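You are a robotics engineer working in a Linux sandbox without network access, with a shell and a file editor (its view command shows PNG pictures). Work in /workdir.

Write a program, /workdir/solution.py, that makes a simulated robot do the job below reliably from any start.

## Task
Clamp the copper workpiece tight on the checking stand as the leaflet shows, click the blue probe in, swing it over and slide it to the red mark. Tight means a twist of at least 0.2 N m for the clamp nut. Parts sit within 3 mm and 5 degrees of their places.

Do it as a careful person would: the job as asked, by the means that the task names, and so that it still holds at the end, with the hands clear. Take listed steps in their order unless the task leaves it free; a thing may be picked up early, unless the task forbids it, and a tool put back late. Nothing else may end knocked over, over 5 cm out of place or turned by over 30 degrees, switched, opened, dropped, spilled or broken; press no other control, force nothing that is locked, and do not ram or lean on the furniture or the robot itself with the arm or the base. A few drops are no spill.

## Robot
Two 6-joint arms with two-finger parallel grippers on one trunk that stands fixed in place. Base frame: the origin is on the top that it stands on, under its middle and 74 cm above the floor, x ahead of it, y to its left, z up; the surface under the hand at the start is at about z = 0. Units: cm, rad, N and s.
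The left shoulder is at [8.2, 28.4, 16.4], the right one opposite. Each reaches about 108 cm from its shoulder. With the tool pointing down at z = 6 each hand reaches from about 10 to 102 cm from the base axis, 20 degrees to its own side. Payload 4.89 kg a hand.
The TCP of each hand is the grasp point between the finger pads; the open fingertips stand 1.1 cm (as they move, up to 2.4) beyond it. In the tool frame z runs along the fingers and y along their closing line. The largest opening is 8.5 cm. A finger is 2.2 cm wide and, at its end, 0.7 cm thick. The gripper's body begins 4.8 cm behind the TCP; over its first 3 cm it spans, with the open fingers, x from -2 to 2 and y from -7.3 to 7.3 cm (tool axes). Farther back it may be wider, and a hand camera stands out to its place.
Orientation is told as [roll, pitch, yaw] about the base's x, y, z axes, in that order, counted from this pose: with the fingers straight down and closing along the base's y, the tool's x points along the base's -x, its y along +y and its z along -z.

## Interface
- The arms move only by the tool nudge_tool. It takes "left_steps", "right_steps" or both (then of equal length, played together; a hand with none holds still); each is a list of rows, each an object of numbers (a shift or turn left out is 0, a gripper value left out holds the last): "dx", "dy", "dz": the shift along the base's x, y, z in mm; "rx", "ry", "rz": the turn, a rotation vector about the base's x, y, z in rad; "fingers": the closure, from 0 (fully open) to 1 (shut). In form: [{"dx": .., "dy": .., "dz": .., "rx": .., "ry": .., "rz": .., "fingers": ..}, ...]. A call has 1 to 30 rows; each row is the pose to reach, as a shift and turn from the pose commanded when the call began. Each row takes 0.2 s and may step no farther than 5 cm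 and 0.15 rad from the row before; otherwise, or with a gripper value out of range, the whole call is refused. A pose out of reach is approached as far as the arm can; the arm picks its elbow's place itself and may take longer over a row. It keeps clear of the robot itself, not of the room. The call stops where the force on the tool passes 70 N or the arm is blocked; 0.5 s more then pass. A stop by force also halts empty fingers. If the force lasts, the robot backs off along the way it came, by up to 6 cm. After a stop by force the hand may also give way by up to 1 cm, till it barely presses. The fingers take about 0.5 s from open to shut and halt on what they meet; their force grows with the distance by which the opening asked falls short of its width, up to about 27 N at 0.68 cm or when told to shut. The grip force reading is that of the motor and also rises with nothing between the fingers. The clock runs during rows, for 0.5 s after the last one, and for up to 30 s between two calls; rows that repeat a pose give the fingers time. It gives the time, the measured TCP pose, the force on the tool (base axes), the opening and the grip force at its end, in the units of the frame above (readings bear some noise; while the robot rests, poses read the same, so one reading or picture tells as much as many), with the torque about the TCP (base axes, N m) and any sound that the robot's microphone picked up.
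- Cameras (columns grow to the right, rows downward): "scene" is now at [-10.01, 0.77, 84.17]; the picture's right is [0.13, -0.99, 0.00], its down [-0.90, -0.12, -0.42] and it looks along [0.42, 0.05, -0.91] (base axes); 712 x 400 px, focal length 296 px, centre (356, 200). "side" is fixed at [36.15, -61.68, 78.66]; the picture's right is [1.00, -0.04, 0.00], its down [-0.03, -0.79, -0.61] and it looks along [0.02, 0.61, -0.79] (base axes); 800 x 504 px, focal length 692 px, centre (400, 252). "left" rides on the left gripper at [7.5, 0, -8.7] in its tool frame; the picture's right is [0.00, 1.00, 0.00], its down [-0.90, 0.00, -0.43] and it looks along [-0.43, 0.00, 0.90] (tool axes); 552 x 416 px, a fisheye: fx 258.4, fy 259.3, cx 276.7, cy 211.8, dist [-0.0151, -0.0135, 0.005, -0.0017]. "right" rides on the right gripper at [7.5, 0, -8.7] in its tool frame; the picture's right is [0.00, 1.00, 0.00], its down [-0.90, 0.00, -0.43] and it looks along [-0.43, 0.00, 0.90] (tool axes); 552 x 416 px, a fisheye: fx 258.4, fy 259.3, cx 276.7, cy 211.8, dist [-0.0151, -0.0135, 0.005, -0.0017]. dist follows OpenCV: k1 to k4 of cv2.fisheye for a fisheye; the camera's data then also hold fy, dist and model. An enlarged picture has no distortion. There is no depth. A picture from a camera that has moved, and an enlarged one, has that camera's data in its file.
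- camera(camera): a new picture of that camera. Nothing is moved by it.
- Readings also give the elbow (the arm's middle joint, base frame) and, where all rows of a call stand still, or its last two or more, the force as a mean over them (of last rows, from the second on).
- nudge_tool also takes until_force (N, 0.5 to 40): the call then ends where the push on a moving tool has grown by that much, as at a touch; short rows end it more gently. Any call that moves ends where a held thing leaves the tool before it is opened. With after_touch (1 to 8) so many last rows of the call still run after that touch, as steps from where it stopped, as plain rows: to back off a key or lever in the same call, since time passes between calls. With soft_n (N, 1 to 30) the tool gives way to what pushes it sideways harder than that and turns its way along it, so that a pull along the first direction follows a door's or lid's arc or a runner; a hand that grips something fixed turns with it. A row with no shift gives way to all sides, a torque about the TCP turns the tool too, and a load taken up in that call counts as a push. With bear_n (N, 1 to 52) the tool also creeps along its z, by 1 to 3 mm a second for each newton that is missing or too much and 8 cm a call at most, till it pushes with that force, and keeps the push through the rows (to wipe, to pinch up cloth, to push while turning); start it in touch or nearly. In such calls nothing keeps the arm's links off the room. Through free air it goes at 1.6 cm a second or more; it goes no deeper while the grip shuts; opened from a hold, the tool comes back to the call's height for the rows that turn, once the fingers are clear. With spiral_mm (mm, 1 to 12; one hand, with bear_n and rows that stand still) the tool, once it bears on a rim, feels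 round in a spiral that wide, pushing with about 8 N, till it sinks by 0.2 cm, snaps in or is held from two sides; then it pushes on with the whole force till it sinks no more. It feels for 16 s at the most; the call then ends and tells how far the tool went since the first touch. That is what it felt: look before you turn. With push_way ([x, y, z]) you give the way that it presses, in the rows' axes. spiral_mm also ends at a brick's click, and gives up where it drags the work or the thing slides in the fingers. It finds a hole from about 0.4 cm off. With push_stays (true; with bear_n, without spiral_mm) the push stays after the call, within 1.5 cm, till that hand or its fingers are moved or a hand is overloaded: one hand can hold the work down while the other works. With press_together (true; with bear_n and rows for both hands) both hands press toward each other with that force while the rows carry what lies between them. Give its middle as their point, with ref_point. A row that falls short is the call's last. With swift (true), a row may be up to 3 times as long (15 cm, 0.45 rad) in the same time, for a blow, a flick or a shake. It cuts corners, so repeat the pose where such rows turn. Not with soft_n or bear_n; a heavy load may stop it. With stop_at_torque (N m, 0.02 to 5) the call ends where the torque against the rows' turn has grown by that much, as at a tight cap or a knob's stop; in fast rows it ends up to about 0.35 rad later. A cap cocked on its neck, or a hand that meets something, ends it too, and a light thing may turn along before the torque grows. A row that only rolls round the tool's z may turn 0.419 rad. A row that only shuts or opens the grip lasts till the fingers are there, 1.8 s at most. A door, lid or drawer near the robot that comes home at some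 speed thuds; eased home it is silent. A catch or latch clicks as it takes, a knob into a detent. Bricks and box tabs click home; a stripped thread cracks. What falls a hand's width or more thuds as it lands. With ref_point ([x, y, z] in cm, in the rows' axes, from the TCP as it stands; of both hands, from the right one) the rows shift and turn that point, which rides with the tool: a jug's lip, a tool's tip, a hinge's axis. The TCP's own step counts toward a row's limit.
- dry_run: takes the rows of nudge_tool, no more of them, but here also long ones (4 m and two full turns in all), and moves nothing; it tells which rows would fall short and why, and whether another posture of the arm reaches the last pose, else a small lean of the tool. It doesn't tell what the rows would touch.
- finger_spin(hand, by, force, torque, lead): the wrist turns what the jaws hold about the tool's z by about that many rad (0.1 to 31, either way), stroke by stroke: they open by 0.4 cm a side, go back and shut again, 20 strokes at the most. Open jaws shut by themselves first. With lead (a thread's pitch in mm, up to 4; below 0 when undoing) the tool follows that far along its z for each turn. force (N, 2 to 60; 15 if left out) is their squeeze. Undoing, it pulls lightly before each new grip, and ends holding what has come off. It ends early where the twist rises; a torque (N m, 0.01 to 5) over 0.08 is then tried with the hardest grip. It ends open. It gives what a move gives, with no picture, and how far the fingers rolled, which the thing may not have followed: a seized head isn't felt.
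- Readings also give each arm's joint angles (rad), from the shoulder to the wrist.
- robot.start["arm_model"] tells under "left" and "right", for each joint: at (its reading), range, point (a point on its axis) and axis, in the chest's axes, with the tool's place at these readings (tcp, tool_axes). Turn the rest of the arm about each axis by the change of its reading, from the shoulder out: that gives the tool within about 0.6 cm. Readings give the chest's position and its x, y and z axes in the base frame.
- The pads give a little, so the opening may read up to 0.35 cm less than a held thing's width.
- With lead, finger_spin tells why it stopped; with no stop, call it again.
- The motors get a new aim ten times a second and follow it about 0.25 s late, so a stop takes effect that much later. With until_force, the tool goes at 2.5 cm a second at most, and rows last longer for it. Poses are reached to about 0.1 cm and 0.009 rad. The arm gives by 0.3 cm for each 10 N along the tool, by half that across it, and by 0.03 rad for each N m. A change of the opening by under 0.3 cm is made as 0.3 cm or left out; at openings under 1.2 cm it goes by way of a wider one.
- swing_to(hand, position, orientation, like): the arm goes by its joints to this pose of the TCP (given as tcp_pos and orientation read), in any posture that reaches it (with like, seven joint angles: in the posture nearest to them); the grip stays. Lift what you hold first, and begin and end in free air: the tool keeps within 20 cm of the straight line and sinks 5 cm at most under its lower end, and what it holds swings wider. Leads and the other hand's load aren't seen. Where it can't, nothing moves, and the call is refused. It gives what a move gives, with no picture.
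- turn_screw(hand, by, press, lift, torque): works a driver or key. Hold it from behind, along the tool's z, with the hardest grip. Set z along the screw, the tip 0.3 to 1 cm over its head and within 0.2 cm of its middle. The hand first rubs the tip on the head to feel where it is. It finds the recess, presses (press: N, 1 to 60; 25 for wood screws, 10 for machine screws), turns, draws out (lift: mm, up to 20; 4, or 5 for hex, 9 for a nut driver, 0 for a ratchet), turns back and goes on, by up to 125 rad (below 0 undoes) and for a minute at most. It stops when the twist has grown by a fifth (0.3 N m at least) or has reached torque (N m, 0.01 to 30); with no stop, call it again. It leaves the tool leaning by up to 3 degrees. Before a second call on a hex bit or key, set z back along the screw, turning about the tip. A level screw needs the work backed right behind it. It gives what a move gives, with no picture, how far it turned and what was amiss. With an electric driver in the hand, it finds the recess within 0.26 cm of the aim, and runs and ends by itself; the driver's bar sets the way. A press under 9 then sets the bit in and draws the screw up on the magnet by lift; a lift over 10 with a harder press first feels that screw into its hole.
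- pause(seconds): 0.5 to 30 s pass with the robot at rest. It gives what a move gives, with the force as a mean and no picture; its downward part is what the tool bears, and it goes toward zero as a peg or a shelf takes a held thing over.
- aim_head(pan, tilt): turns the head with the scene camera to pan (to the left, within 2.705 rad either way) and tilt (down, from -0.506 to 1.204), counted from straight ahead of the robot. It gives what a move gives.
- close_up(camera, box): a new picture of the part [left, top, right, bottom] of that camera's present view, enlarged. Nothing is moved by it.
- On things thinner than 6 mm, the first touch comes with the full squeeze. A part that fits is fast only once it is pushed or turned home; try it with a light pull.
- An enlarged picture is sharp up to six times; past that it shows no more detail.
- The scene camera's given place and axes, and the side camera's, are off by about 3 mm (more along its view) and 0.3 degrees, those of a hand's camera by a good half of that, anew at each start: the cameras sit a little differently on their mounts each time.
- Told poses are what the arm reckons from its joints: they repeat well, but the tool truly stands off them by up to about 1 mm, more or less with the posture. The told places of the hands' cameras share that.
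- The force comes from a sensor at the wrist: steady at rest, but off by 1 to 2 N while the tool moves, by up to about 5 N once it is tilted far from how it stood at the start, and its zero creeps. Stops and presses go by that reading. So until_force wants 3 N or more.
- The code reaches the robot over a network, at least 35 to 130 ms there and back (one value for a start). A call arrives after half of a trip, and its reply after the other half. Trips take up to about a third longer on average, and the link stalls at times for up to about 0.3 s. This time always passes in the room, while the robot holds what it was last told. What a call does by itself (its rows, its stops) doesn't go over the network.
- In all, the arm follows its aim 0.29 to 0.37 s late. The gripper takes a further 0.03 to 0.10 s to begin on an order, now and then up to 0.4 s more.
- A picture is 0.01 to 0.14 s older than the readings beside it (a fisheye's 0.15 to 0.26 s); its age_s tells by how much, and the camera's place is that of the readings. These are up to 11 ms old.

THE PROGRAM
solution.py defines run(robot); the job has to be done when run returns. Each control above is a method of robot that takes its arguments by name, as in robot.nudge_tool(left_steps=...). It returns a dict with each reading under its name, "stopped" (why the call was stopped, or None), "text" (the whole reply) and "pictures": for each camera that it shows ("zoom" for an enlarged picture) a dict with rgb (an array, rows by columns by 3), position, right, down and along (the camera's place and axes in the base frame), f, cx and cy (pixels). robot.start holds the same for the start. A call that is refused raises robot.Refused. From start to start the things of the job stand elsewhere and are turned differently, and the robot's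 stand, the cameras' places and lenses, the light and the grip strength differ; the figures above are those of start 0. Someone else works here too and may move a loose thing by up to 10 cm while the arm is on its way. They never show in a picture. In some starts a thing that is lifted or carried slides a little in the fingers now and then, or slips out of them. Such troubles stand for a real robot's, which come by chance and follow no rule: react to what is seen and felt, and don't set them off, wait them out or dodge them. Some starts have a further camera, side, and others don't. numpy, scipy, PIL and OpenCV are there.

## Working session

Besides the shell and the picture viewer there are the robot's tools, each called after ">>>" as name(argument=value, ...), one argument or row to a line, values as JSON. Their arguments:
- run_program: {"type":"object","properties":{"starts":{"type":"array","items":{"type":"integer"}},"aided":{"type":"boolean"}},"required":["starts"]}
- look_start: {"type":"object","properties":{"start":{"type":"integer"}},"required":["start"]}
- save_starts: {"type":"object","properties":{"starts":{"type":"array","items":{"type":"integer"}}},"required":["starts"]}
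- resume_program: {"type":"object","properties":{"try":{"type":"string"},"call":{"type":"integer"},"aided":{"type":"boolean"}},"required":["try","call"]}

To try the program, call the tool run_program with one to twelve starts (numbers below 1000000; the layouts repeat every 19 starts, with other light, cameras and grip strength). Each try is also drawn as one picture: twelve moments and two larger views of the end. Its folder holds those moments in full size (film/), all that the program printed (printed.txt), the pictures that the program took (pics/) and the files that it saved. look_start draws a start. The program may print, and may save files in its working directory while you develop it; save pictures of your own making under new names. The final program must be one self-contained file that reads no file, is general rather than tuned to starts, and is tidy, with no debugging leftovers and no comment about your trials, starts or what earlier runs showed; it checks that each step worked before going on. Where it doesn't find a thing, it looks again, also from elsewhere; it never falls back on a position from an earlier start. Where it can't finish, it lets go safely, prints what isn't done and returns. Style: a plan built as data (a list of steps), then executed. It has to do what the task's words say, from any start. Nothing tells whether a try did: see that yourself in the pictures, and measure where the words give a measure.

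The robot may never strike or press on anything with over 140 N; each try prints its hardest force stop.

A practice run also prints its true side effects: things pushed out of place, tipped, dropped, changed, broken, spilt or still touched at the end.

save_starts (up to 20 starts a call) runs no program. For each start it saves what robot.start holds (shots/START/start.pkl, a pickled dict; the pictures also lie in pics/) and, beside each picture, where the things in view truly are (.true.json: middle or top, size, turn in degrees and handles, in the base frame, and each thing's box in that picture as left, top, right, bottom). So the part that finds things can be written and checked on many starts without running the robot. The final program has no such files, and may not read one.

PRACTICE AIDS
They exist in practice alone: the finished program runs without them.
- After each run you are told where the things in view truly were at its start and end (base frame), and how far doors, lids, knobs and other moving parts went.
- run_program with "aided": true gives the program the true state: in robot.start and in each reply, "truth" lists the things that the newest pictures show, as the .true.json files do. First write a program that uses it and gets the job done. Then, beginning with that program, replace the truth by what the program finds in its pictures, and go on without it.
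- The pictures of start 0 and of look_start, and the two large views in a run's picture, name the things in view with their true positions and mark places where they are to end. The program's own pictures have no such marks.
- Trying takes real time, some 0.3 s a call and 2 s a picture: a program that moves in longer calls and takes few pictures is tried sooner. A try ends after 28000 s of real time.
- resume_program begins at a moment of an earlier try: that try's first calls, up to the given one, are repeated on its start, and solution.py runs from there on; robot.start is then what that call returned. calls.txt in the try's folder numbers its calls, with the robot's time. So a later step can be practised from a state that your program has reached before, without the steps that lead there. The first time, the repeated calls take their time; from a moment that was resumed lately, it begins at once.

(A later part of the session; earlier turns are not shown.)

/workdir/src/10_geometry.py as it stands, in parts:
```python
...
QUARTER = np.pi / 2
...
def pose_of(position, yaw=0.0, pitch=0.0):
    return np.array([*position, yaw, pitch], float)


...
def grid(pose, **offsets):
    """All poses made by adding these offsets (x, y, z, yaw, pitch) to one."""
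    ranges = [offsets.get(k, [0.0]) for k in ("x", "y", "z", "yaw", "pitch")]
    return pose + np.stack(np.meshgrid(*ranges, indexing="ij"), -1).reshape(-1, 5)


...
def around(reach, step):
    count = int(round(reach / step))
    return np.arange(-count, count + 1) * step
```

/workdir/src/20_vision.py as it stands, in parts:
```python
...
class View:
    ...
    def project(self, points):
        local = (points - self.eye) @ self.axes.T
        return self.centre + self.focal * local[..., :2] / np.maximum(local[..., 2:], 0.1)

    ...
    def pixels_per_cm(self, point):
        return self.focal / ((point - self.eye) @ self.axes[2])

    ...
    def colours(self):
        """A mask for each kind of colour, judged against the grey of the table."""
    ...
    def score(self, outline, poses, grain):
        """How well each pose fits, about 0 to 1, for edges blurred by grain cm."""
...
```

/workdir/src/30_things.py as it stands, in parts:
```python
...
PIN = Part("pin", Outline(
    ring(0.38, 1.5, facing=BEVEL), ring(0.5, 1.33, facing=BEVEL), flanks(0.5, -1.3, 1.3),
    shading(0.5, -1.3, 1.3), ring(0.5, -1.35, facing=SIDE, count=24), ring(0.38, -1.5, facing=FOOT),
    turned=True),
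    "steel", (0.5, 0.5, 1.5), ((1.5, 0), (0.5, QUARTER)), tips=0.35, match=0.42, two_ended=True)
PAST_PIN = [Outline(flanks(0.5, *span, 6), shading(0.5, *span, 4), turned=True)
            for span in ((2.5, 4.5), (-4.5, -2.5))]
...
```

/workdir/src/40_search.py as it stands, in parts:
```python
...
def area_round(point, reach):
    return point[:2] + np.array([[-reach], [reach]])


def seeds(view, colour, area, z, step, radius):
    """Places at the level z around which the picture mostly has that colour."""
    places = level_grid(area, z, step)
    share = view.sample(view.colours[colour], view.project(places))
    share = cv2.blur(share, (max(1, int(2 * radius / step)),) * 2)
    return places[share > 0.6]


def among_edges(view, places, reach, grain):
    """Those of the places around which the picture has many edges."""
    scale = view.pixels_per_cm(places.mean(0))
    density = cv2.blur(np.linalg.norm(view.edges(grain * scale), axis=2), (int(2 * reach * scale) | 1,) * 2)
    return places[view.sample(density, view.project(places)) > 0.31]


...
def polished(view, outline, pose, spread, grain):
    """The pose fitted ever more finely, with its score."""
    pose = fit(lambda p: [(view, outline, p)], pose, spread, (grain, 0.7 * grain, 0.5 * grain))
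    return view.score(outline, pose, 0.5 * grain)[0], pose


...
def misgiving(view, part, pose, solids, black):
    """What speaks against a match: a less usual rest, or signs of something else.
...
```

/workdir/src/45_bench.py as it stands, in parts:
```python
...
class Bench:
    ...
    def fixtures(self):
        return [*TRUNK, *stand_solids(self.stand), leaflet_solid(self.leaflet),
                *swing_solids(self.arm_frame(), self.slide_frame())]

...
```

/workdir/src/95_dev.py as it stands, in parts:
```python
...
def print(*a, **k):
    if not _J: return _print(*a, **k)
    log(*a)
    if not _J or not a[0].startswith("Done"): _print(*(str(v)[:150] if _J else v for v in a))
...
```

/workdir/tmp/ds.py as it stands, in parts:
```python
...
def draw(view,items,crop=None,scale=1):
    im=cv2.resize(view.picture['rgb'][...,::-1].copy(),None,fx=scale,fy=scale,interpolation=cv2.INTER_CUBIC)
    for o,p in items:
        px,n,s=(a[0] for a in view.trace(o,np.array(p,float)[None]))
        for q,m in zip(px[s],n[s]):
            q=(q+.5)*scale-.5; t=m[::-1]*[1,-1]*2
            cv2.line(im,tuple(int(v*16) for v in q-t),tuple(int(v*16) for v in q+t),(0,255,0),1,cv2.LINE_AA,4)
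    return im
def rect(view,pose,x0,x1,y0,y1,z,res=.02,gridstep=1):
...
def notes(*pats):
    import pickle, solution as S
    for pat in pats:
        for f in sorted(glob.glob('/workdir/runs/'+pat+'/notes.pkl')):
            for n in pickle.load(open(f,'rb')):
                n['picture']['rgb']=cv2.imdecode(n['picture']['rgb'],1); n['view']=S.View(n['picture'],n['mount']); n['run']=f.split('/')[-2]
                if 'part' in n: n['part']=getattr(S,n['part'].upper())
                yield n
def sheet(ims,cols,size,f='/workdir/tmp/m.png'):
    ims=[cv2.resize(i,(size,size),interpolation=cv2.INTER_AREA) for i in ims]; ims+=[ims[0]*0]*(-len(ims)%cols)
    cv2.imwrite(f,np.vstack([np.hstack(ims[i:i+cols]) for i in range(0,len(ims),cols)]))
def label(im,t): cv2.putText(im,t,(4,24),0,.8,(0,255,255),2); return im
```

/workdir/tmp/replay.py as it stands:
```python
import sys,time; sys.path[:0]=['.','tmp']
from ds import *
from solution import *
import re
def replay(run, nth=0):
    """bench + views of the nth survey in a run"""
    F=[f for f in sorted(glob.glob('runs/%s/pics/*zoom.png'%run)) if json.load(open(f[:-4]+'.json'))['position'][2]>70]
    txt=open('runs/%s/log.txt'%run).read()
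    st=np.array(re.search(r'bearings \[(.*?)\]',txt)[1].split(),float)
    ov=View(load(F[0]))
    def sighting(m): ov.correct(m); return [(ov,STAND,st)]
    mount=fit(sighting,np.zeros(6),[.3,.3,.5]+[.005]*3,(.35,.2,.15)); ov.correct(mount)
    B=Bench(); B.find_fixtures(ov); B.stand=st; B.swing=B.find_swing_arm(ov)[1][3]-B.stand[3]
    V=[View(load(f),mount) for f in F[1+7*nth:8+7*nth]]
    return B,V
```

```bash
cd /workdir; sed -n '/DROP pin/,+12p' runs/041_start57/log.txt | grep -E "survey|look round" | cut -c1-420 | head -3; cat > tmp/t_a.py <<'EOF'
import sys; sys.path[:0]=['.','tmp']
from replay import *
ims=[]; p=pose_of((27.6,-3.3,.5),np.radians(70),QUARTER)
B,V=replay('041_start57',1)
def probe(v,tag):
    q=v.project(p[:3]); s=v.pixels_per_cm(p[:3])
    if not((q>15).all() and (q<np.array(v.rgb.shape[1::-1])-15).all()): return
    c=grid(p,x=around(.5,.08),y=around(.5,.08),yaw=around(.2,.1)); b=c[v.score(PIN.outline,c,.08).argmax()]
    sc,b=polished(v,PIN.outline,b,[.15,.15,0,.05,0],.08)
    print(tag,round(s,1),round(sc,2),b,round(misgiving(v,PIN,b,B.fixtures(),v.colours['black']),2),[round(v.score(e,b,.08)[0],2) for e in PAST_PIN],'among',len(among_edges(v,b[None,:3],.65,.08)),'seed',len(seeds(v,'steel',area_round(b,.3),.5,.24,.4)))
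    r=int(4*s); x,y=q.astype(int); im=np.pad(draw(v,[]),((r,r),(r,r),(0,0)))[y:y+2*r,x:x+2*r]
    ims.append(label(cv2.resize(im,(250,250),interpolation=cv2.INTER_CUBIC),str(tag)))
for v in V[1:]: probe(v,'tile')
k=0
for n in notes('041_start57'):
    if n['kind']=='round' and n['call']<700 and len(ims)<8: probe(n['view'],n['call'])
sheet(ims,4,250)
EOF
timeout 500 python3 tmp/t_a.py
```

```text
[105 146] survey workpiece [(0.67, [22.6, -8.9, 0.8, 4.5, 0.0]), (0.29, [21.9, -12.1, 0.8, 1.3, 0.0])] probe [(0.84, [26.9, -23.1, 6.6, 0.0, 0.0])] nut [(0.85, [24.5, 27.2, 0.8, 0.0, 0.0])] washer [(0.93, [44.4, 10.3, 2.1, 0.0, 0.0])] pin [(0.58, [15.8, -13.5, 1.5, 0.0, 0.0]), (0.38, [27.7, -3.5, 0.5, 1.2, 1.6]), (0.37, [43.0, -19.7, 1.5, 0.0, 0.0]), (0.34, [46.2, -15.8, 0.5, 1.4, 1.6]), (0.34, [47.8, -28.6, 0.5, -1.
[113 183] look round [27.96 -2.16  0.  ] [(0.76, [15.7, -13.4, 1.5, 0.0, 0.0]), (0.47, [27.8, -3.4, 0.5, 1.3, 1.6]), (0.37, [43.0, -19.7, 1.5, 0.0, 0.0]), (0.34, [46.2, -15.8, 0.5, 1.4, 1.6]), (0.34, [47.8, -28.6, 0.5, -1.6, 1.6])]
[156 244] survey workpiece [(0.67, [22.6, -8.9, 0.8, 4.5, 0.0]), (0.3, [21.9, -12.1, 0.8, 1.3, 0.0])] probe [(0.85, [26.9, -23.1, 6.6, 0.0, 0.0])] nut [(0.86, [24.5, 27.2, 0.8, 0.0, 0.0])] washer [(0.94, [44.4, 10.3, 2.1, 0.0, 0.0])] pin [(0.42, [25.6, -12.9, 0.5, 0.8, 1.6]), (0.39, [27.7, -3.5, 0.5, 1.2, 1.6]), (0.35, [47.7, -28.6, 0.5, -1.6, 1.6]), (0.33, [43.0, -19.7, 1.5, 0.0, 0.0]), (0.33, [16.6, -27.4, 0.5, 0.3
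tile 15.4 0.45 [27.74 -3.54  0.5   1.23  1.57] 0.1 [np.float64(0.39), np.float64(0.32)] among 1 seed 9
113 15.8 0.56 [27.77 -3.43  0.5   1.26  1.57] 0.09 [np.float64(0.42), np.float64(0.33)] among 1 seed 9
164 14.7 0.53 [27.66 -3.37  0.5   1.21  1.57] 0.08 [np.float64(0.34), np.float64(0.39)] among 1 seed 9
269 19.7 0.6 [27.86 -3.42  0.5   1.22  1.57] 0.06 [np.float64(0.16), np.float64(0.35)] among 1 seed 9
287 19.7 0.65 [27.86 -3.37  0.5   1.21  1.57] 0.06 [np.float64(0.17), np.float64(0.35)] among 1 seed 9
303 15.1 0.52 [27.83 -3.41  0.5   1.21  1.57] 0.1 [np.float64(0.39), np.float64(0.42)] among 1 seed 9
323 15.1 0.45 [27.71 -3.53  0.5   1.18  1.57] 0.14 [np.float64(0.5), np.float64(0.3)] among 1 seed 9
342 19.7 0.64 [27.87 -3.39  0.5   1.22  1.57] 0.06 [np.float64(0.18), np.float64(0.34)] among 1 seed 9
```

View /workdir/tmp/m.png

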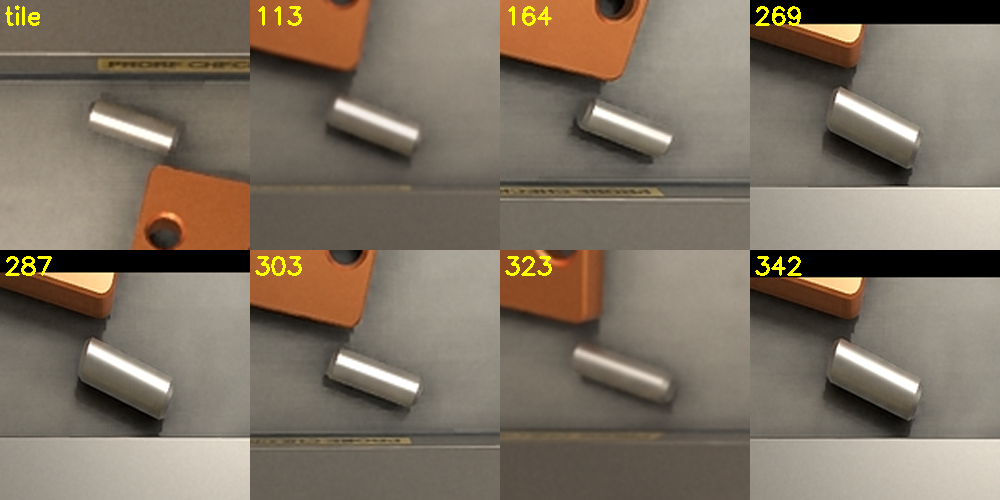

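```bash
cd /workdir; cat > tmp/t_a.py <<'EOF'
import sys; sys.path[:0]=['.','tmp']
from ds import *
from solution import *
ims=[]
for n in notes('041_start60'):
    if n['call'] in (775,): p=n['pose']; print(p); ims.append(rect(n['view'],pose_of(p[:3]*[1,1,0],p[3]+QUARTER),-2,2,-7,7,1.15,res=.0125))
for n in notes('041_start60'):
    if n['call'] in (708,): ims.append(rect(n['view'],pose_of(p[:3]*[1,1,0],p[3]+QUARTER),-2,2,-7,7,1.15,res=.0125))
cv2.imwrite('tmp/m.png',np.vstack(ims))
EOF
python3 tmp/t_a.py
```

```text
[ 37.47 -16.93   1.15   3.1    1.57]
```

View /workdir/tmp/m.png

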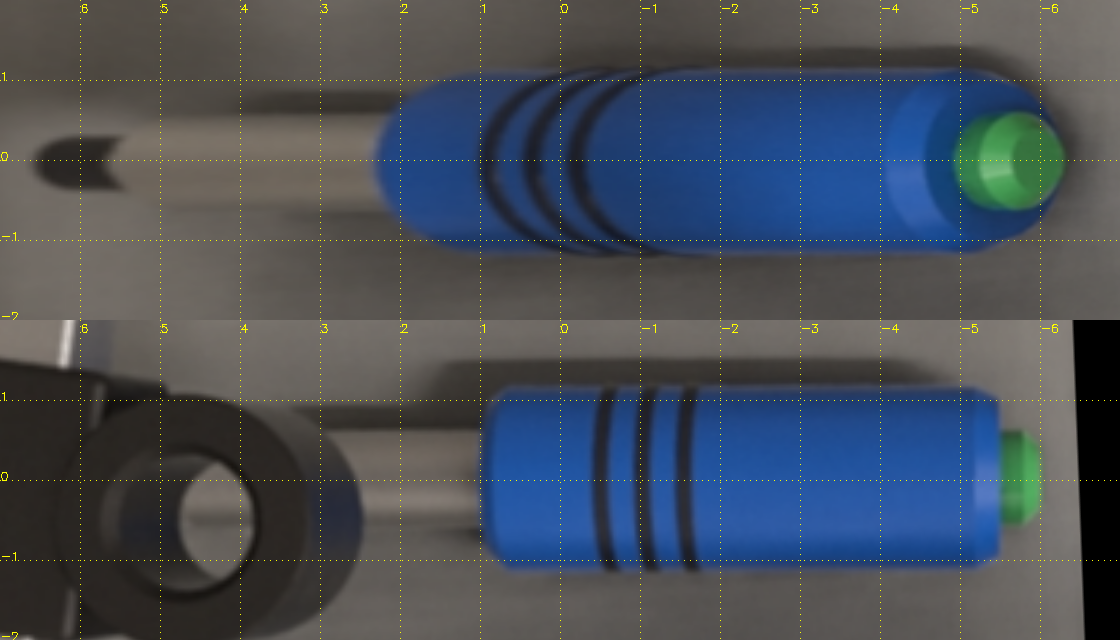

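```bash
cd /workdir; wc -l src/*.py; cat src/10_geometry.py src/20_vision.py src/25_room.py
```

```text
   89 src/10_geometry.py
  206 src/20_vision.py
   72 src/25_room.py
  144 src/30_things.py
  137 src/40_search.py
  152 src/45_bench.py
  216 src/50_hand.py
  326 src/60_worker.py
  323 src/70_job.py
   45 src/90_plan.py
   45 src/95_dev.py
 1755 total
import re
from dataclasses import dataclass
from functools import cached_property
from itertools import chain

import cv2
import numpy as np
from scipy.optimize import least_squares
from scipy.spatial.transform import Rotation

UP = np.array([0.0, 0.0, 1.0])
QUARTER = np.pi / 2


# ---------------------------------------------------------------- geometry
# A pose is [x, y, z, yaw, pitch]: cm in the base frame, a turn about the
# vertical, then a lean about the turned y axis (a hand's closing line).

def pose_of(position, yaw=0.0, pitch=0.0):
    return np.array([*position, yaw, pitch], float)


def axes_of(pose):
    """The rotation matrix of a pose, or of each in an array of poses."""
    pose = np.asarray(pose, float)
    cy, sy = np.cos(pose[..., 3]), np.sin(pose[..., 3])
    cp, sp = np.cos(pose[..., 4]), np.sin(pose[..., 4])
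    cells = [cy * cp, -sy, cy * sp, sy * cp, cy, sy * sp, -sp, 0 * sp, cp]
    return np.stack(cells, -1).reshape(pose.shape[:-1] + (3, 3))


def point_on(pose, local):
    """Points given in a pose's own axes, in the base frame."""
    return pose[:3] + np.asarray(local, float) @ axes_of(pose).T


def shifted(pose, shift):
    """The pose, or each in an array of poses, shifted along the base's axes."""
    return np.concatenate([pose[..., :3] + shift, pose[..., 3:]], -1)


def moved(pose, local):
    """The pose shifted along its own axes."""
    return shifted(pose, axes_of(pose) @ local)


def backed(pose, distance):
    return moved(pose, (0, 0, distance))


def at_height(pose, z):
    return pose_of((*pose[:2], z), *pose[3:])


def subdivided(path, step, turn):
    """Poses along a path, at most that far apart, resting once at each corner."""
    poses = []
    for start, end in zip(path, path[1:]):
        change = end - start
        count = max(np.linalg.norm(change[:3]) / step, np.hypot(*change[3:]) / turn)
        poses += list(np.linspace(start, end, int(count) + 2))
    return np.array(poses[1:])


def unit(vectors):
    return vectors / (np.linalg.norm(vectors, axis=-1, keepdims=True) + 1e-9)


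def wrapped(angle, period=2 * np.pi):
    return (angle + period / 2) % period - period / 2


def grid(pose, **offsets):
    """All poses made by adding these offsets (x, y, z, yaw, pitch) to one."""
    ranges = [offsets.get(k, [0.0]) for k in ("x", "y", "z", "yaw", "pitch")]
    return pose + np.stack(np.meshgrid(*ranges, indexing="ij"), -1).reshape(-1, 5)


def with_yaws(places, yaws, pitch=0.0):
    poses = np.zeros((len(places), len(yaws), 5))
    poses[..., :3], poses[..., 3], poses[..., 4] = places[:, None], yaws, pitch
    return poses.reshape(-1, 5)


def around(reach, step):
    count = int(round(reach / step))
    return np.arange(-count, count + 1) * step


# ------------------------------------------------------------------ vision
# A thing is found by laying its outline over the edges in a picture. An
# outline is an array of samples, each a point, the edge's direction there
# and a normal that has to face the camera for the edge to show.

def ring(radius, z, centre=(0, 0), facing=(0, 1), count=16):
    """A level circle; facing is its normal as (outward, upward)."""
    angle = (np.arange(count) + 0.5) * 2 * np.pi / count
    out = np.stack([np.cos(angle), np.sin(angle), 0 * angle], 1)
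    return np.stack([radius * out + [*centre, z], np.cross(UP, out),
                     facing[0] * out + facing[1] * UP], 1)


def line(start, end, facing=(0, 0, 1), count=8):
    start, end = np.array(start, float), np.array(end, float)
    points = start + np.outer((np.arange(count) + 0.5) / count, end - start)
    return np.stack(np.broadcast_arrays(points, unit(end - start), facing), 1)


def flanks(radius, low, high, count=8):
    """The two silhouette lines of a cylinder."""
    return np.vstack([line((0, y, low), (0, y, high), (1, 0, 0), count)
                      for y in (-radius, radius)])


def shading(radius, low, high, count=10):
    """Lines of light and shade along a cylinder, which show when it is seen from the side."""
    return np.vstack([line((radius * np.cos(a), radius * np.sin(a), low),
                           (radius * np.cos(a), radius * np.sin(a), high), (1, 0, -1), count)
                      for a in (-0.64, -0.2, 0.2, 0.64)])


def rectangle(x0, x1, y0, y1, z, corner=0.5, count=8):
    """A level rectangle without its rounded corners."""
    return np.vstack(
        [line((x, y0 + corner, z), (x, y1 - corner, z), count=count) for x in (x0, x1)]
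        + [line((x0 + corner, y, z), (x1 - corner, y, z), count=count) for y in (y0, y1)])


class Outline:
    def __init__(self, *edges, turned=False):
        """A turned body looks alike from all round: its x axis faces the eye."""
        self.samples = np.vstack(edges)
        self.turned = turned

    def above(self, z):
        """The outline of a thing that is hidden up to that level."""
        return Outline(self.samples[self.samples[:, 0, 2] > z], turned=self.turned)

    def placed(self, poses, eye):
        """Points, directions and visibility for each of the poses."""
        axes = axes_of(poses)
        if self.turned:
            side = unit(np.cross(axes[..., 2], eye - poses[:, :3]))
            axes = np.stack([np.cross(side, axes[..., 2]), side, axes[..., 2]], -1)
        moved = self.samples.reshape(-1, 3) @ axes.transpose(0, 2, 1)
        points = moved[:, 0::3] + poses[:, None, :3]
        shown = np.einsum("nmk,nmk->nm", moved[:, 2::3], eye - points) > 0
        return points, moved[:, 1::3], shown


class View:
    """An undistorted picture with its camera and its edges."""

    def __init__(self, picture, mount=np.zeros(6)):
        self.picture = picture
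        self.rgb = np.asarray(picture["rgb"], np.float32)
        self.focal = picture["f"]
        self.centre = np.array([picture["cx"], picture["cy"]])
        self.fields = {}
        self.correct(mount)

    def correct(self, mount):
        """Allow for the shift and turn of the camera on its mount."""
        self.mount = mount  #DEV
        told = np.array([self.picture[k] for k in ("right", "down", "along")])
        self.eye = self.picture["position"] + mount[:3] @ told
        self.axes = Rotation.from_rotvec(mount[3:]).as_matrix() @ told

    def project(self, points):
        local = (points - self.eye) @ self.axes.T
        return self.centre + self.focal * local[..., :2] / np.maximum(local[..., 2:], 0.1)

    def on_level(self, pixels, z):
        """Where the rays through these pixels meet the level z."""
        rays = self.axes[2] + (pixels - self.centre) / self.focal @ self.axes[:2]
        return self.eye + rays * (z - self.eye[2]) / rays[..., 2:]

    def pixels_per_cm(self, point):
        return self.focal / ((point - self.eye) @ self.axes[2])

    def sample(self, image, pixels):
        """The image's values at these pixels, zero outside it."""
        flat = pixels.reshape(-1, 2).astype(np.float32)
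        maps = np.pad(flat, ((0, 256 - len(flat) % 256), (0, 0))).reshape(-1, 256, 2)
        values = cv2.remap(image, maps, None, cv2.INTER_LINEAR).reshape((-1,) + image.shape[2:])
        return values[:len(flat)].reshape(pixels.shape[:-1] + image.shape[2:])

    @cached_property
    def colours(self):
        """A mask for each kind of colour, judged against the grey of the table."""
        rgb = cv2.blur(self.rgb, (3, 3)) + 1
        light = rgb.mean(2)
        tint = rgb / light[..., None]
        tint /= np.median(tint[np.ptp(tint, axis=2) < 0.3], axis=0)
        warm = tint[..., 0] - tint[..., 2]
        green = tint[..., 1] - (tint[..., 0] + tint[..., 2]) / 2
        light = light / np.median(light)
        lit, glare = light > 0.25, (rgb[..., 0] > 240) & (warm > 0.1)
        masks = {
            "copper": glare | lit & (warm > 0.65) & (green < -0.03) & (green > -0.35),
            "wood": lit & (warm > 0.3) & (warm < 0.85) & (green > -0.02),
            "red": (warm > 0.6) & (green < -0.45),
            "yellow": lit & (warm > 0.7) & (green > 0.1),
            "blue": warm < -0.85,
            "slate": lit & (warm < -0.1) & (warm > -0.42),
            "black": light < 0.52,
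            "steel": (light > 0.35) & (abs(warm) < 0.25),
        }
        return {name: mask.astype(np.float32) for name, mask in masks.items()}

    def uncovered(self, solids):
        """A mask of the picture without the silhouettes of these solids."""
        mask = np.ones(self.rgb.shape[:2], np.float32)
        for solid in solids:
            corners = solid.corners()
            if ((corners - self.eye) @ self.axes[2]).max() > 3:
                pixels = np.clip(self.project(corners), -20000, 20000).astype(np.int32)
                cv2.fillConvexPoly(mask, cv2.convexHull(pixels), 0)
        return mask

    def edges(self, blur):
        """Per pixel, the edge's doubled direction; weak edges count fully."""
        blur = round(max(blur, 0.8), 1)
        if blur not in self.fields:
            mix = np.array([[1, 1, 1], [0.7, 0, -0.7], [-0.4, 0.8, -0.4]], np.float32)
            smooth = cv2.GaussianBlur(self.rgb @ mix.T / 3, (0, 0), blur)
            gy, gx = np.gradient(smooth, axis=(0, 1))
            energy = (gx * gx + gy * gy).sum(2)
            noise = 3 * np.median(energy) + (0.3 / blur) ** 2
            level = cv2.GaussianBlur(energy, (0, 0), 1.5 * blur) + 0.25 * energy + noise
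            field = np.dstack([(gx * gx - gy * gy).sum(2), 2 * (gx * gy).sum(2)])
            self.fields[blur] = (field / level[..., None]).astype(np.float32)
        return self.fields[blur]

    def trace(self, outline, poses):
        """Pixels, normals in the picture and visibility of an outline."""
        points, directions, shown = outline.placed(poses, self.eye)
        pixels = self.project(points)
        along = unit(self.project(points + 0.01 * directions) - pixels)
        return pixels, along[..., ::-1] * [1, -1], shown

    def agreement(self, pixels, normals, blur):
        field = self.sample(self.edges(blur), pixels)
        nx, ny = normals[..., 0], normals[..., 1]
        return field[..., 0] * (nx * nx - ny * ny) + field[..., 1] * 2 * nx * ny

    def score(self, outline, poses, grain):
        """How well each pose fits, about 0 to 1, for edges blurred by grain cm."""
        poses = np.atleast_2d(poses)
        blur = grain * self.pixels_per_cm(poses[:, :3].mean(0))
        scores = []
        for first in range(0, len(poses), 2000):
            pixels, normals, shown = self.trace(outline, poses[first:first + 2000])
            total = (self.agreement(pixels, normals, blur) * shown).sum(1)
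            scores.append(total / np.maximum(shown.sum(1), 1))
        return np.concatenate(scores)

    def snap(self, outline, pose, grain):
        """For each sample of the outline, the nearest edge across it."""
        blur = max(grain * self.pixels_per_cm(pose[:3]), 0.8)
        pixels, normals, shown = (a[0] for a in self.trace(outline, pose[None]))
        steps = np.linspace(-3, 3, 49)
        across = pixels[:, None] + normals[:, None] * steps[:, None] * blur
        profile = self.agreement(across, normals[:, None], blur)
        peak = (profile * np.exp(-steps ** 2 / 10)).argmax(1)
        near = np.maximum(profile, 0) ** 2 * (abs(steps - steps[peak, None]) < 1.1)
        offset = near @ steps / (near.sum(1) + 1e-6) * blur
        weight = np.clip(profile[np.arange(len(peak)), peak], 0, 1) * shown / blur
        return pixels + normals * offset[:, None], normals * weight[:, None]


def fit(sightings, start, spread, grains):
    """Adjust values till the outlines lie on their edges.

    sightings(values) lists (view, outline, pose); spread is how far each
    value may plausibly be off, zero for one that is known.
    """
    start, spread = np.array(start, float), np.array(spread, float)

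    def misfit(free, targets):
        rests = [free]
        for (view, outline, pose), (edge, pull) in zip(sightings(start + free * spread), targets):
            pixels = view.project(outline.placed(pose[None], view.eye)[0][0])
            gap = 2 * ((pixels - edge) * pull).sum(1)
            rests.append(np.sign(gap) * np.sqrt(np.log1p(gap ** 2)))
        return np.concatenate(rests)

    free = np.zeros(len(start))
    for grain in grains:
        targets = [view.snap(outline, pose, grain)
                   for view, outline, pose in sightings(start + free * spread)]
        free = least_squares(misfit, free, args=(targets,), method="lm", max_nfev=200).x
    return start + free * spread


# --------------------------------------------------------------- clearance
# Obstacles are solids; a hand is a set of balls, each [x, y, z, radius].

OPEN = 8.52


@dataclass(eq=False)
class Solid:
    """A box in its pose's axes, widened all round by a radius."""
    pose: np.ndarray
    half: tuple
    radius: float = 0.0

    def distance(self, points):
        past = abs((points - self.pose[:3]) @ axes_of(self.pose)) - self.half
        flat = (np.linalg.norm(np.maximum(past[..., :2], 0), axis=-1)
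                + np.minimum(past[..., :2].max(-1), 0) - self.radius)
        upright = past[..., 2]
        return (np.hypot(np.maximum(flat, 0), np.maximum(upright, 0))
                + np.minimum(np.maximum(flat, upright), 0))

    def top(self):
        return self.corners()[:, 2].max()

    def is_under(self, points):
        """Whether each point is over this (level) solid."""
        return self.distance(points * [1, 1, 0] + self.pose[2] * UP) < 0

    def corners(self):
        angle = (np.arange(24) + 0.5) * np.pi / 6
        out = np.stack([np.cos(angle), np.sin(angle), np.arange(24) - 11.5], 1)
        return point_on(self.pose, np.sign(out) * self.half + self.radius * out * [1, 1, 0])


def block(frame, xs, ys, zs, radius=0.0):
    spans = np.array([xs, ys, zs], float)
    return Solid(moved(frame, spans.mean(1)), np.ptp(spans, axis=1) / 2, radius)


def post(frame, centre, radius, low, high):
    return block(frame, centre[:1] * 2, centre[1:] * 2, (low, high), radius)


def gaps(balls, solids):
    """For each set of balls, its least distance from each of the solids."""
    return np.stack([(solid.distance(balls[..., :3]) - balls[..., 3]).min(-1)
                     for solid in solids], -1)


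def sight_lines(eyes, point):
    """For each of the eyes, points (as balls) along its way to a point."""
    centres = point + np.arange(1.5, 16, 0.7)[:, None] * unit(eyes - point)[:, None]
    return np.pad(centres, ((0, 0), (0, 0), (0, 1)))


def finger_reach(width):
    """How far the fingertips stand beyond the TCP at this opening."""
    return np.interp(width, (0, 1.24, 2.56, 4.24, 5.9, OPEN), (2.41, 2.44, 2.38, 2.23, 1.91, 1.1))


def gripper_balls(width):
    """The gripper and its camera in the hand's axes, z toward the wrist."""
    tip, inner = -finger_reach(width), width / 2
    finger = [(x, inner + 0.38, tip + z, 0.42) for x in (-0.72, 0, 0.72) for z in (0.42, 1.2, 2)]
    finger += [(x, inner + 0.7, tip + 3, 0.7) for x in (-0.5, 0.5)]
    finger += [(x, inner + 0.7, tip + 4.7, 0.9) for x in (-1.1, 1.1)]
    finger += [(0, inner + 1.7, tip + 4.8, 1.4), (0, inner / 2 + 3, 5.2, 1.7),
               (0, 5.1, 7.5, 1.8), (0, 1.6, 5.4, 2.0), (0, 2, 8, 2.6)]
    body = [(0, 0, 11, 4.3), (0, 0, 15, 4.2), (0, 0, 19, 4.5), (-4.5, 0, 13, 2), (-7.6, 0, 9.8, 2.8)]
    return np.vstack([finger, np.multiply(finger, [1, -1, 1, 1]), body])
```

```bash
cd /workdir; cat src/30_things.py src/40_search.py
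```

```text
# -------------------------------------------------------------- the things
# Shapes in cm, each in its own axes. Loose parts have their middle at zero.

SIDE, BEVEL, DOWN, FOOT = (1, 0), (1, 1), (0, -1), (1, -1.5)
LAPS = around(2 * np.pi, 2 * np.pi)
ANY_YAW = around(4.0, 0.2)
LEANS = (0, -0.2, 0.2, -0.35, 0.35, -0.55, 0.55, 0.8)
SLANTS = (1.0, 0.8, -0.55, -0.4)


def lies(pitch):
    return abs(np.sin(pitch)) > 0.5


@dataclass(eq=False)
class Part:
    name: str
    outline: Outline
    colour: str
    half: tuple     # half its length, width and height
    rests: tuple    # (height of its middle, pitch) in which it can rest
    tips: float     # the fingertips' level on it, from its middle
    match: float    # the least score of its outline that is believed
    grain: float = 0.08
    two_ended: bool = False
    perch: float = 0.0  # the height of its middle on its wooden block, if it has one
    play: float = 0.8   # how far from the fingers' middle it may be held

    def has_heading(self, pose):
        return not self.outline.turned or lies(pose[4])

    def is_sure(self, score):
        return score > self.match + 0.15

    def grips(self, pose, floor):
        """The poses of a hand that grip the part, if that rests so on this floor.

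        A part that is not upright is taken at a slant, so that the hand can tip it
        a quarter turn and set it down again; or else straight from above.
        """
        turns = [0, np.pi] if self.has_heading(pose) else [0]
        if pose[4]:
            one_way = lies(pose[4]) and not self.two_ended
            ways = [(turn, lean) for turn in turns for lean in (0, *SLANTS)
                    if not (one_way and lean * np.cos(turn) < 0)]
            aside = max(self.tips + 0.25, 1.7 - self.half[2]) if lies(pose[4]) else 0.4
            level = floor + 0.1
        else:
            ways = [(turn, lean) for turn in turns for lean in (LEANS if self.half[2] < 3 else [0])]
            aside, level = 0, max(pose[2] + self.tips, floor + 0.1)
        yaws = pose[3] + LAPS if self.has_heading(pose) else ANY_YAW
        grips = np.vstack([with_yaws(pose[None, :3], yaws + turn, lean) for turn, lean in ways])
        yaws, leans = grips[:, 3:].T
        grips[:, :2] += aside * (np.sign(leans) * [np.cos(yaws), np.sin(yaws)]).T
        grips[:, 2] = level + 1.1 * (np.cos(leans) + abs(np.sin(leans)))
        return backed(grips, finger_reach(2 * self.half[1]) - 1.1)

    def solids(self, pose):
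        length, width, height = self.half
        if self.outline.turned:
            return [post(pose, (0, 0), width, -height, height)]
        return [block(pose, (-length, length), (-width, width), (-height, 0.4)),
                post(pose, BOSS, 1.4, 0, height)]


BOSS = (2.2, 0)
PIN = Part("pin", Outline(
    ring(0.38, 1.5, facing=BEVEL), ring(0.5, 1.33, facing=BEVEL), flanks(0.5, -1.3, 1.3),
    shading(0.5, -1.3, 1.3), ring(0.5, -1.35, facing=SIDE, count=24), ring(0.38, -1.5, facing=FOOT),
    turned=True),
    "steel", (0.5, 0.5, 1.5), ((1.5, 0), (0.5, QUARTER)), tips=0.35, match=0.42, two_ended=True)
PAST_PIN = [Outline(flanks(0.5, *span, 6), shading(0.5, *span, 4), turned=True)
            for span in ((2.5, 4.5), (-4.5, -2.5))]
WORKPIECE = Part("workpiece", Outline(
    rectangle(-5.68, 5.68, -2.19, 2.19, 0.4), ring(0.63, 0.4, (4.8, 0)),
    ring(0.63, 0.4, (-4.8, 0)), ring(0.56, 0.4, (-1.6, 0)),
    ring(1.39, 0.8, BOSS), ring(0.5, 0.8, BOSS)),
    "copper", (5.7, 2.2, 0.8), ((0.8, 0),), tips=-0.5, match=0.42, grain=0.16)
WASHER = Part("washer", Outline(
    ring(1.28, 0.15, count=32), ring(0.46, 0.15), ring(1.3, -0.15, facing=SIDE), turned=True),
    "steel", (1.3, 1.3, 0.2), ((0.2, 0),), tips=-0.22, match=0.6, perch=2.1)
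NUT = Part("nut", Outline(
    ring(1.29, 0.75, count=24), ring(1.29, 0.75, facing=SIDE), ring(0.46, 0.75), flanks(1.29, -0.3, 0.7, 3),
    ring(1.29, -0.31, facing=SIDE, count=24), ring(1.29, -0.31, facing=DOWN),
    ring(0.8, -0.75, facing=FOOT, count=24), ring(0.46, -0.75, facing=DOWN), turned=True),
    "black", (1.3, 1.3, 0.75), ((0.75, 0), (1.3, QUARTER), (0.75, np.pi)),
    tips=-0.45, match=0.45, play=0.15)
PROBE = Part("probe", Outline(
    ring(0.62, 5.8), ring(1.15, 5.15, facing=BEVEL, count=24), flanks(1.15, -0.7, 4.65),
    ring(1.15, -0.8, facing=SIDE, count=24), turned=True),
    "blue", (1.15, 1.15, 6.0), ((1.15, QUARTER),), tips=2.9, match=0.55, perch=6.6)

# The stand's zero is on the table, under the middle of its blue plate.
PLATE_TOP = 2.0
HOLES = ((-8.25, -5.3), (-8.25, 4.3))
STUD = (-8.25, 1.1)
THREAD_LEAD = 1.25  # mm
PIVOT = (1.77, -4.92)
BOLTS = ((-3.48, -7.51), (-3.48, 7.23), (3.58, 7.23))
STAND = Outline(
    rectangle(-11.7, -4.77, -8.5, 8.46, PLATE_TOP, 0.8, 10),
    rectangle(-4.77, 4.75, -8.5, 8.46, PLATE_TOP, 0.8, 10)[10:],
    *(ring(0.54, 1.92, hole) for hole in HOLES),
    *(ring(0.57, 2.22, bolt, count=12) for bolt in BOLTS),
    ring(1.1, 9.7, PIVOT), ring(0.34, 4.3, STUD, count=12))


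def stand_solids(pose):
    return [block(pose, (-11.2, 4.25), (-8, 8), (0, PLATE_TOP), 0.5),
            post(pose, PIVOT, 2.0, 0, 9.7), post(pose, STUD, 0.45, 0, 4.3),
            *(post(pose, bolt, 0.6, 0, 2.25) for bolt in BOLTS)]


# The swing arm's zero is under the pivot; swung home it has the stand's yaw.
# The slide's zero is the arm's, shifted outward by its travel.
KNOB = (-13.5, 0)
KNOB_TOP = 11.2
SOCKET = (-7.2, 2.2)
SOCKET_TOP = 8.8
SCALE_TOP = 8.0
SWING_ARM = Outline(
    ring(1.1, 9.7), ring(0.7, KNOB_TOP, KNOB), line((-5.2, -2.44, SCALE_TOP), (-14, -2.44, SCALE_TOP)),
    *(line((-2, y, 8.45), (-12.5, y, 8.45), count=12) for y in (-0.79, 0.79)))
SLIDE = Outline(ring(0.63, SOCKET_TOP, SOCKET), ring(1.19, SOCKET_TOP, SOCKET, count=24),
                rectangle(-8.45, -5.95, -1.1, 1.1, SOCKET_TOP, 0.2, 4)[:12])


def swing_solids(arm, slide):
    return [block(arm, (-14.3, 0), (-2.5, 0.8), (7, 8.45)), post(arm, KNOB, 0.7, 8, KNOB_TOP),
            block(slide, (-8.45, -5.95), (-1.2, 1.2), (6.8, SOCKET_TOP)),
            post(slide, SOCKET, 1.2, 6.8, SOCKET_TOP)]


# The leaflet's zero is the middle of its foot; it leans back from there.
LEAFLET_LEAN = 0.495
LEAFLET = Outline(
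    line((0, -21, 0), (0, 21, 0), count=40),
    *(line((0, y, 0), (8.6, y, 15.9), count=16) for y in (-21, 21)))


def leaflet_solid(pose):
    return block(pose_of(pose[:3], pose[3], LEAFLET_LEAN), (-0.2, 12), (-21, 21), (-1, 30.5), 0.4)


# ------------------------------------------------------------------ search

AREA = np.array([[3.0, -38.0], [68.0, 44.0]])   # the table's part that is searched
OVERVIEW = AREA + [[-1, -7], [12, 7]]


def level_grid(area, z, step):
    xs, ys = (np.arange(low, high, step) for low, high in area.T)
    return np.stack(np.broadcast_arrays(xs[:, None], ys[None], z), -1)


def area_round(point, reach):
    return point[:2] + np.array([[-reach], [reach]])


def seeds(view, colour, area, z, step, radius):
    """Places at the level z around which the picture mostly has that colour."""
    places = level_grid(area, z, step)
    share = view.sample(view.colours[colour], view.project(places))
    share = cv2.blur(share, (max(1, int(2 * radius / step)),) * 2)
    return places[share > 0.6]


def among_edges(view, places, reach, grain):
    """Those of the places around which the picture has many edges."""
    scale = view.pixels_per_cm(places.mean(0))
    density = cv2.blur(np.linalg.norm(view.edges(grain * scale), axis=2), (int(2 * reach * scale) | 1,) * 2)
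    return places[view.sample(density, view.project(places)) > 0.31]


def best_apart(poses, scores, apart, count):
    """The best (score, pose) pairs, none nearer to a better one than that."""
    found = []
    while len(poses) and len(found) < count:
        best = scores.argmax()
        found.append((scores[best], poses[best]))
        keep = np.linalg.norm(poses[:, :2] - poses[best, :2], axis=1) > apart
        poses, scores = poses[keep], scores[keep]
    return found


def best_of(found):
    return max(found, key=lambda pair: pair[0], default=(0.0, None))


def polished(view, outline, pose, spread, grain):
    """The pose fitted ever more finely, with its score."""
    pose = fit(lambda p: [(view, outline, p)], pose, spread, (grain, 0.7 * grain, 0.5 * grain))
    return view.score(outline, pose, 0.5 * grain)[0], pose


def find_fixture(view, outline, places, yaws, grain):
    """The best (score, pose) of a big thing standing on the table."""
    poses = with_yaws(places.reshape(-1, 3) * [1, 1, 0], yaws)
    rough = best_apart(poses, view.score(outline, poses, grain), 1.0, 5) if len(poses) else []
    return best_of(polished(view, outline, pose, [1, 1, 0, 0.1, 0], grain) for _, pose in rough)


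def misgiving(view, part, pose, solids, black):
    """What speaks against a match: a less usual rest, or signs of something else.

    The nut's underside and a lying pin have faint edges, so a match counts for more.
    """
    def blackness(radius):
        return view.sample(black, view.project(pose[:3] + ring(radius, 0)[:, 0])).mean()

    doubt = (-0.04 if part is PIN else 0.09) * lies(pose[4])
    if part is NUT:
        doubt += 0.3 * blackness(2.7) + 0.4 * max(0.6 - blackness(0.8), 0)
        doubt -= 0.13 * (axes_of(pose)[:, 2] @ (view.eye - pose[:3]) < 0)
    if part is PIN:
        core = view.project(point_on(pose, np.outer((0, 1.5), UP)))
        doubt += 0.3 * blackness(1.9) + 0.3 * (1 - view.sample(view.colours["steel"], core).min())
        doubt += 0.15 * sum(max(view.score(edges, pose, 0.08)[0], 0) for edges in PAST_PIN)
        doubt += np.clip(0.8 - min(solid.distance(pose[:3]) for solid in solids), 0, 0.3)
    return doubt


def find_part(view, part, floor, z, pitch, area, solids):
    """Likely (score, pose) pairs of a part over a floor, with its middle at the level z.

    Places at which the picture shows one of the solids are passed over.
    """
    outline, grain, step = part.outline, part.grain, 3 * part.grain
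    places = seeds(view, part.colour, area, z, step, 0.8 * part.half[1])
    places = places[floor.is_under(places)]
    if len(places) and part.colour in ("steel", "black"):
        places = among_edges(view, places, 1.3 * part.half[1], grain)
    ends = places[:, None] + np.outer((-0.9, 1.0), UP) * part.half[1 if lies(pitch) else 2]
    uncovered = view.uncovered(solids)
    places = places[view.sample(uncovered, view.project(ends)).any(1)]
    if not len(places):
        return []
    turn, headings = 0, [[0.0]]
    if part.has_heading(pose_of(places[0], 0, pitch)):
        turn = 1.3 * step / max(part.half)
        headings = [around(QUARTER, turn) + way for way in (0, np.pi)][:2 - part.two_ended]
    blur, count = (1.3 * grain, 40) if part is PIN else (1.8 * grain, 20)
    found = []
    for poses in (with_yaws(places, yaws, pitch) for yaws in headings):
        for _, pose in best_apart(poses, view.score(outline, poses, blur), 0.8, count):
            near = grid(pose, x=around(5 * grain, grain), y=around(5 * grain, grain),
                        yaw=np.unique([-turn / 2, 0, turn / 2]))
            found += best_apart(near, view.score(outline, near, grain), 0, 1)
    black = view.colours["black"] * uncovered
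    found.sort(key=lambda pair: misgiving(view, part, pair[1], solids, black) - pair[0])
    fitted = [polished(view, outline, pose, [0.15, 0.15, 0, turn / 3, 0], grain) for _, pose in found[:6]]
    return [(score - misgiving(view, part, pose, solids, black), pose) for score, pose in fitted]


def find_slide(view, arm):
    """The (score, frame) of the slide on the arm, while its socket is empty."""
    frames = np.array([moved(arm, (-travel, 0, 0)) for travel in np.arange(-0.3, 4.6, 0.1)])
    frame = frames[view.score(SLIDE, frames, 0.1).argmax()]
    return polished(view, SLIDE, frame, [0.05, 0.05, 0, 0, 0], 0.08)


def place_on_scale(view, arm, colour):
    """How far out along the arm's scale a colour shows, or None."""
    pixels = np.argwhere(view.colours[colour])[:, ::-1]
    along, across, _ = ((view.on_level(pixels, SCALE_TOP) - arm[:3]) @ axes_of(arm)).T
    places = -along[(along > -13) & (along < -5) & (across > -2.3) & (across < -1.0)]
    return np.median(places) if len(places) > 10 else None


def find_wood(view):
    """The level rectangles, as (pose, half sizes), that wooden blocks stand on."""
    step, wood = 0.2, view.colours["wood"]
    seen = [view.sample(wood, view.project(level_grid(AREA, z, step))) > 0.5 for z in (0, 1)]
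    blobs = cv2.findContours((seen[0] & seen[1]).astype(np.uint8), cv2.RETR_EXTERNAL,
                             cv2.CHAIN_APPROX_SIMPLE)[0]
    boxes = [cv2.minAreaRect(blob[..., ::-1].copy()) for blob in blobs]
    return [(pose_of((*(AREA[0] + step * np.array(middle)), 0), np.radians(angle)),
             step * (np.array(size) + 1) / 2)
            for middle, size, angle in boxes if min(size) * step > 2.2]
```

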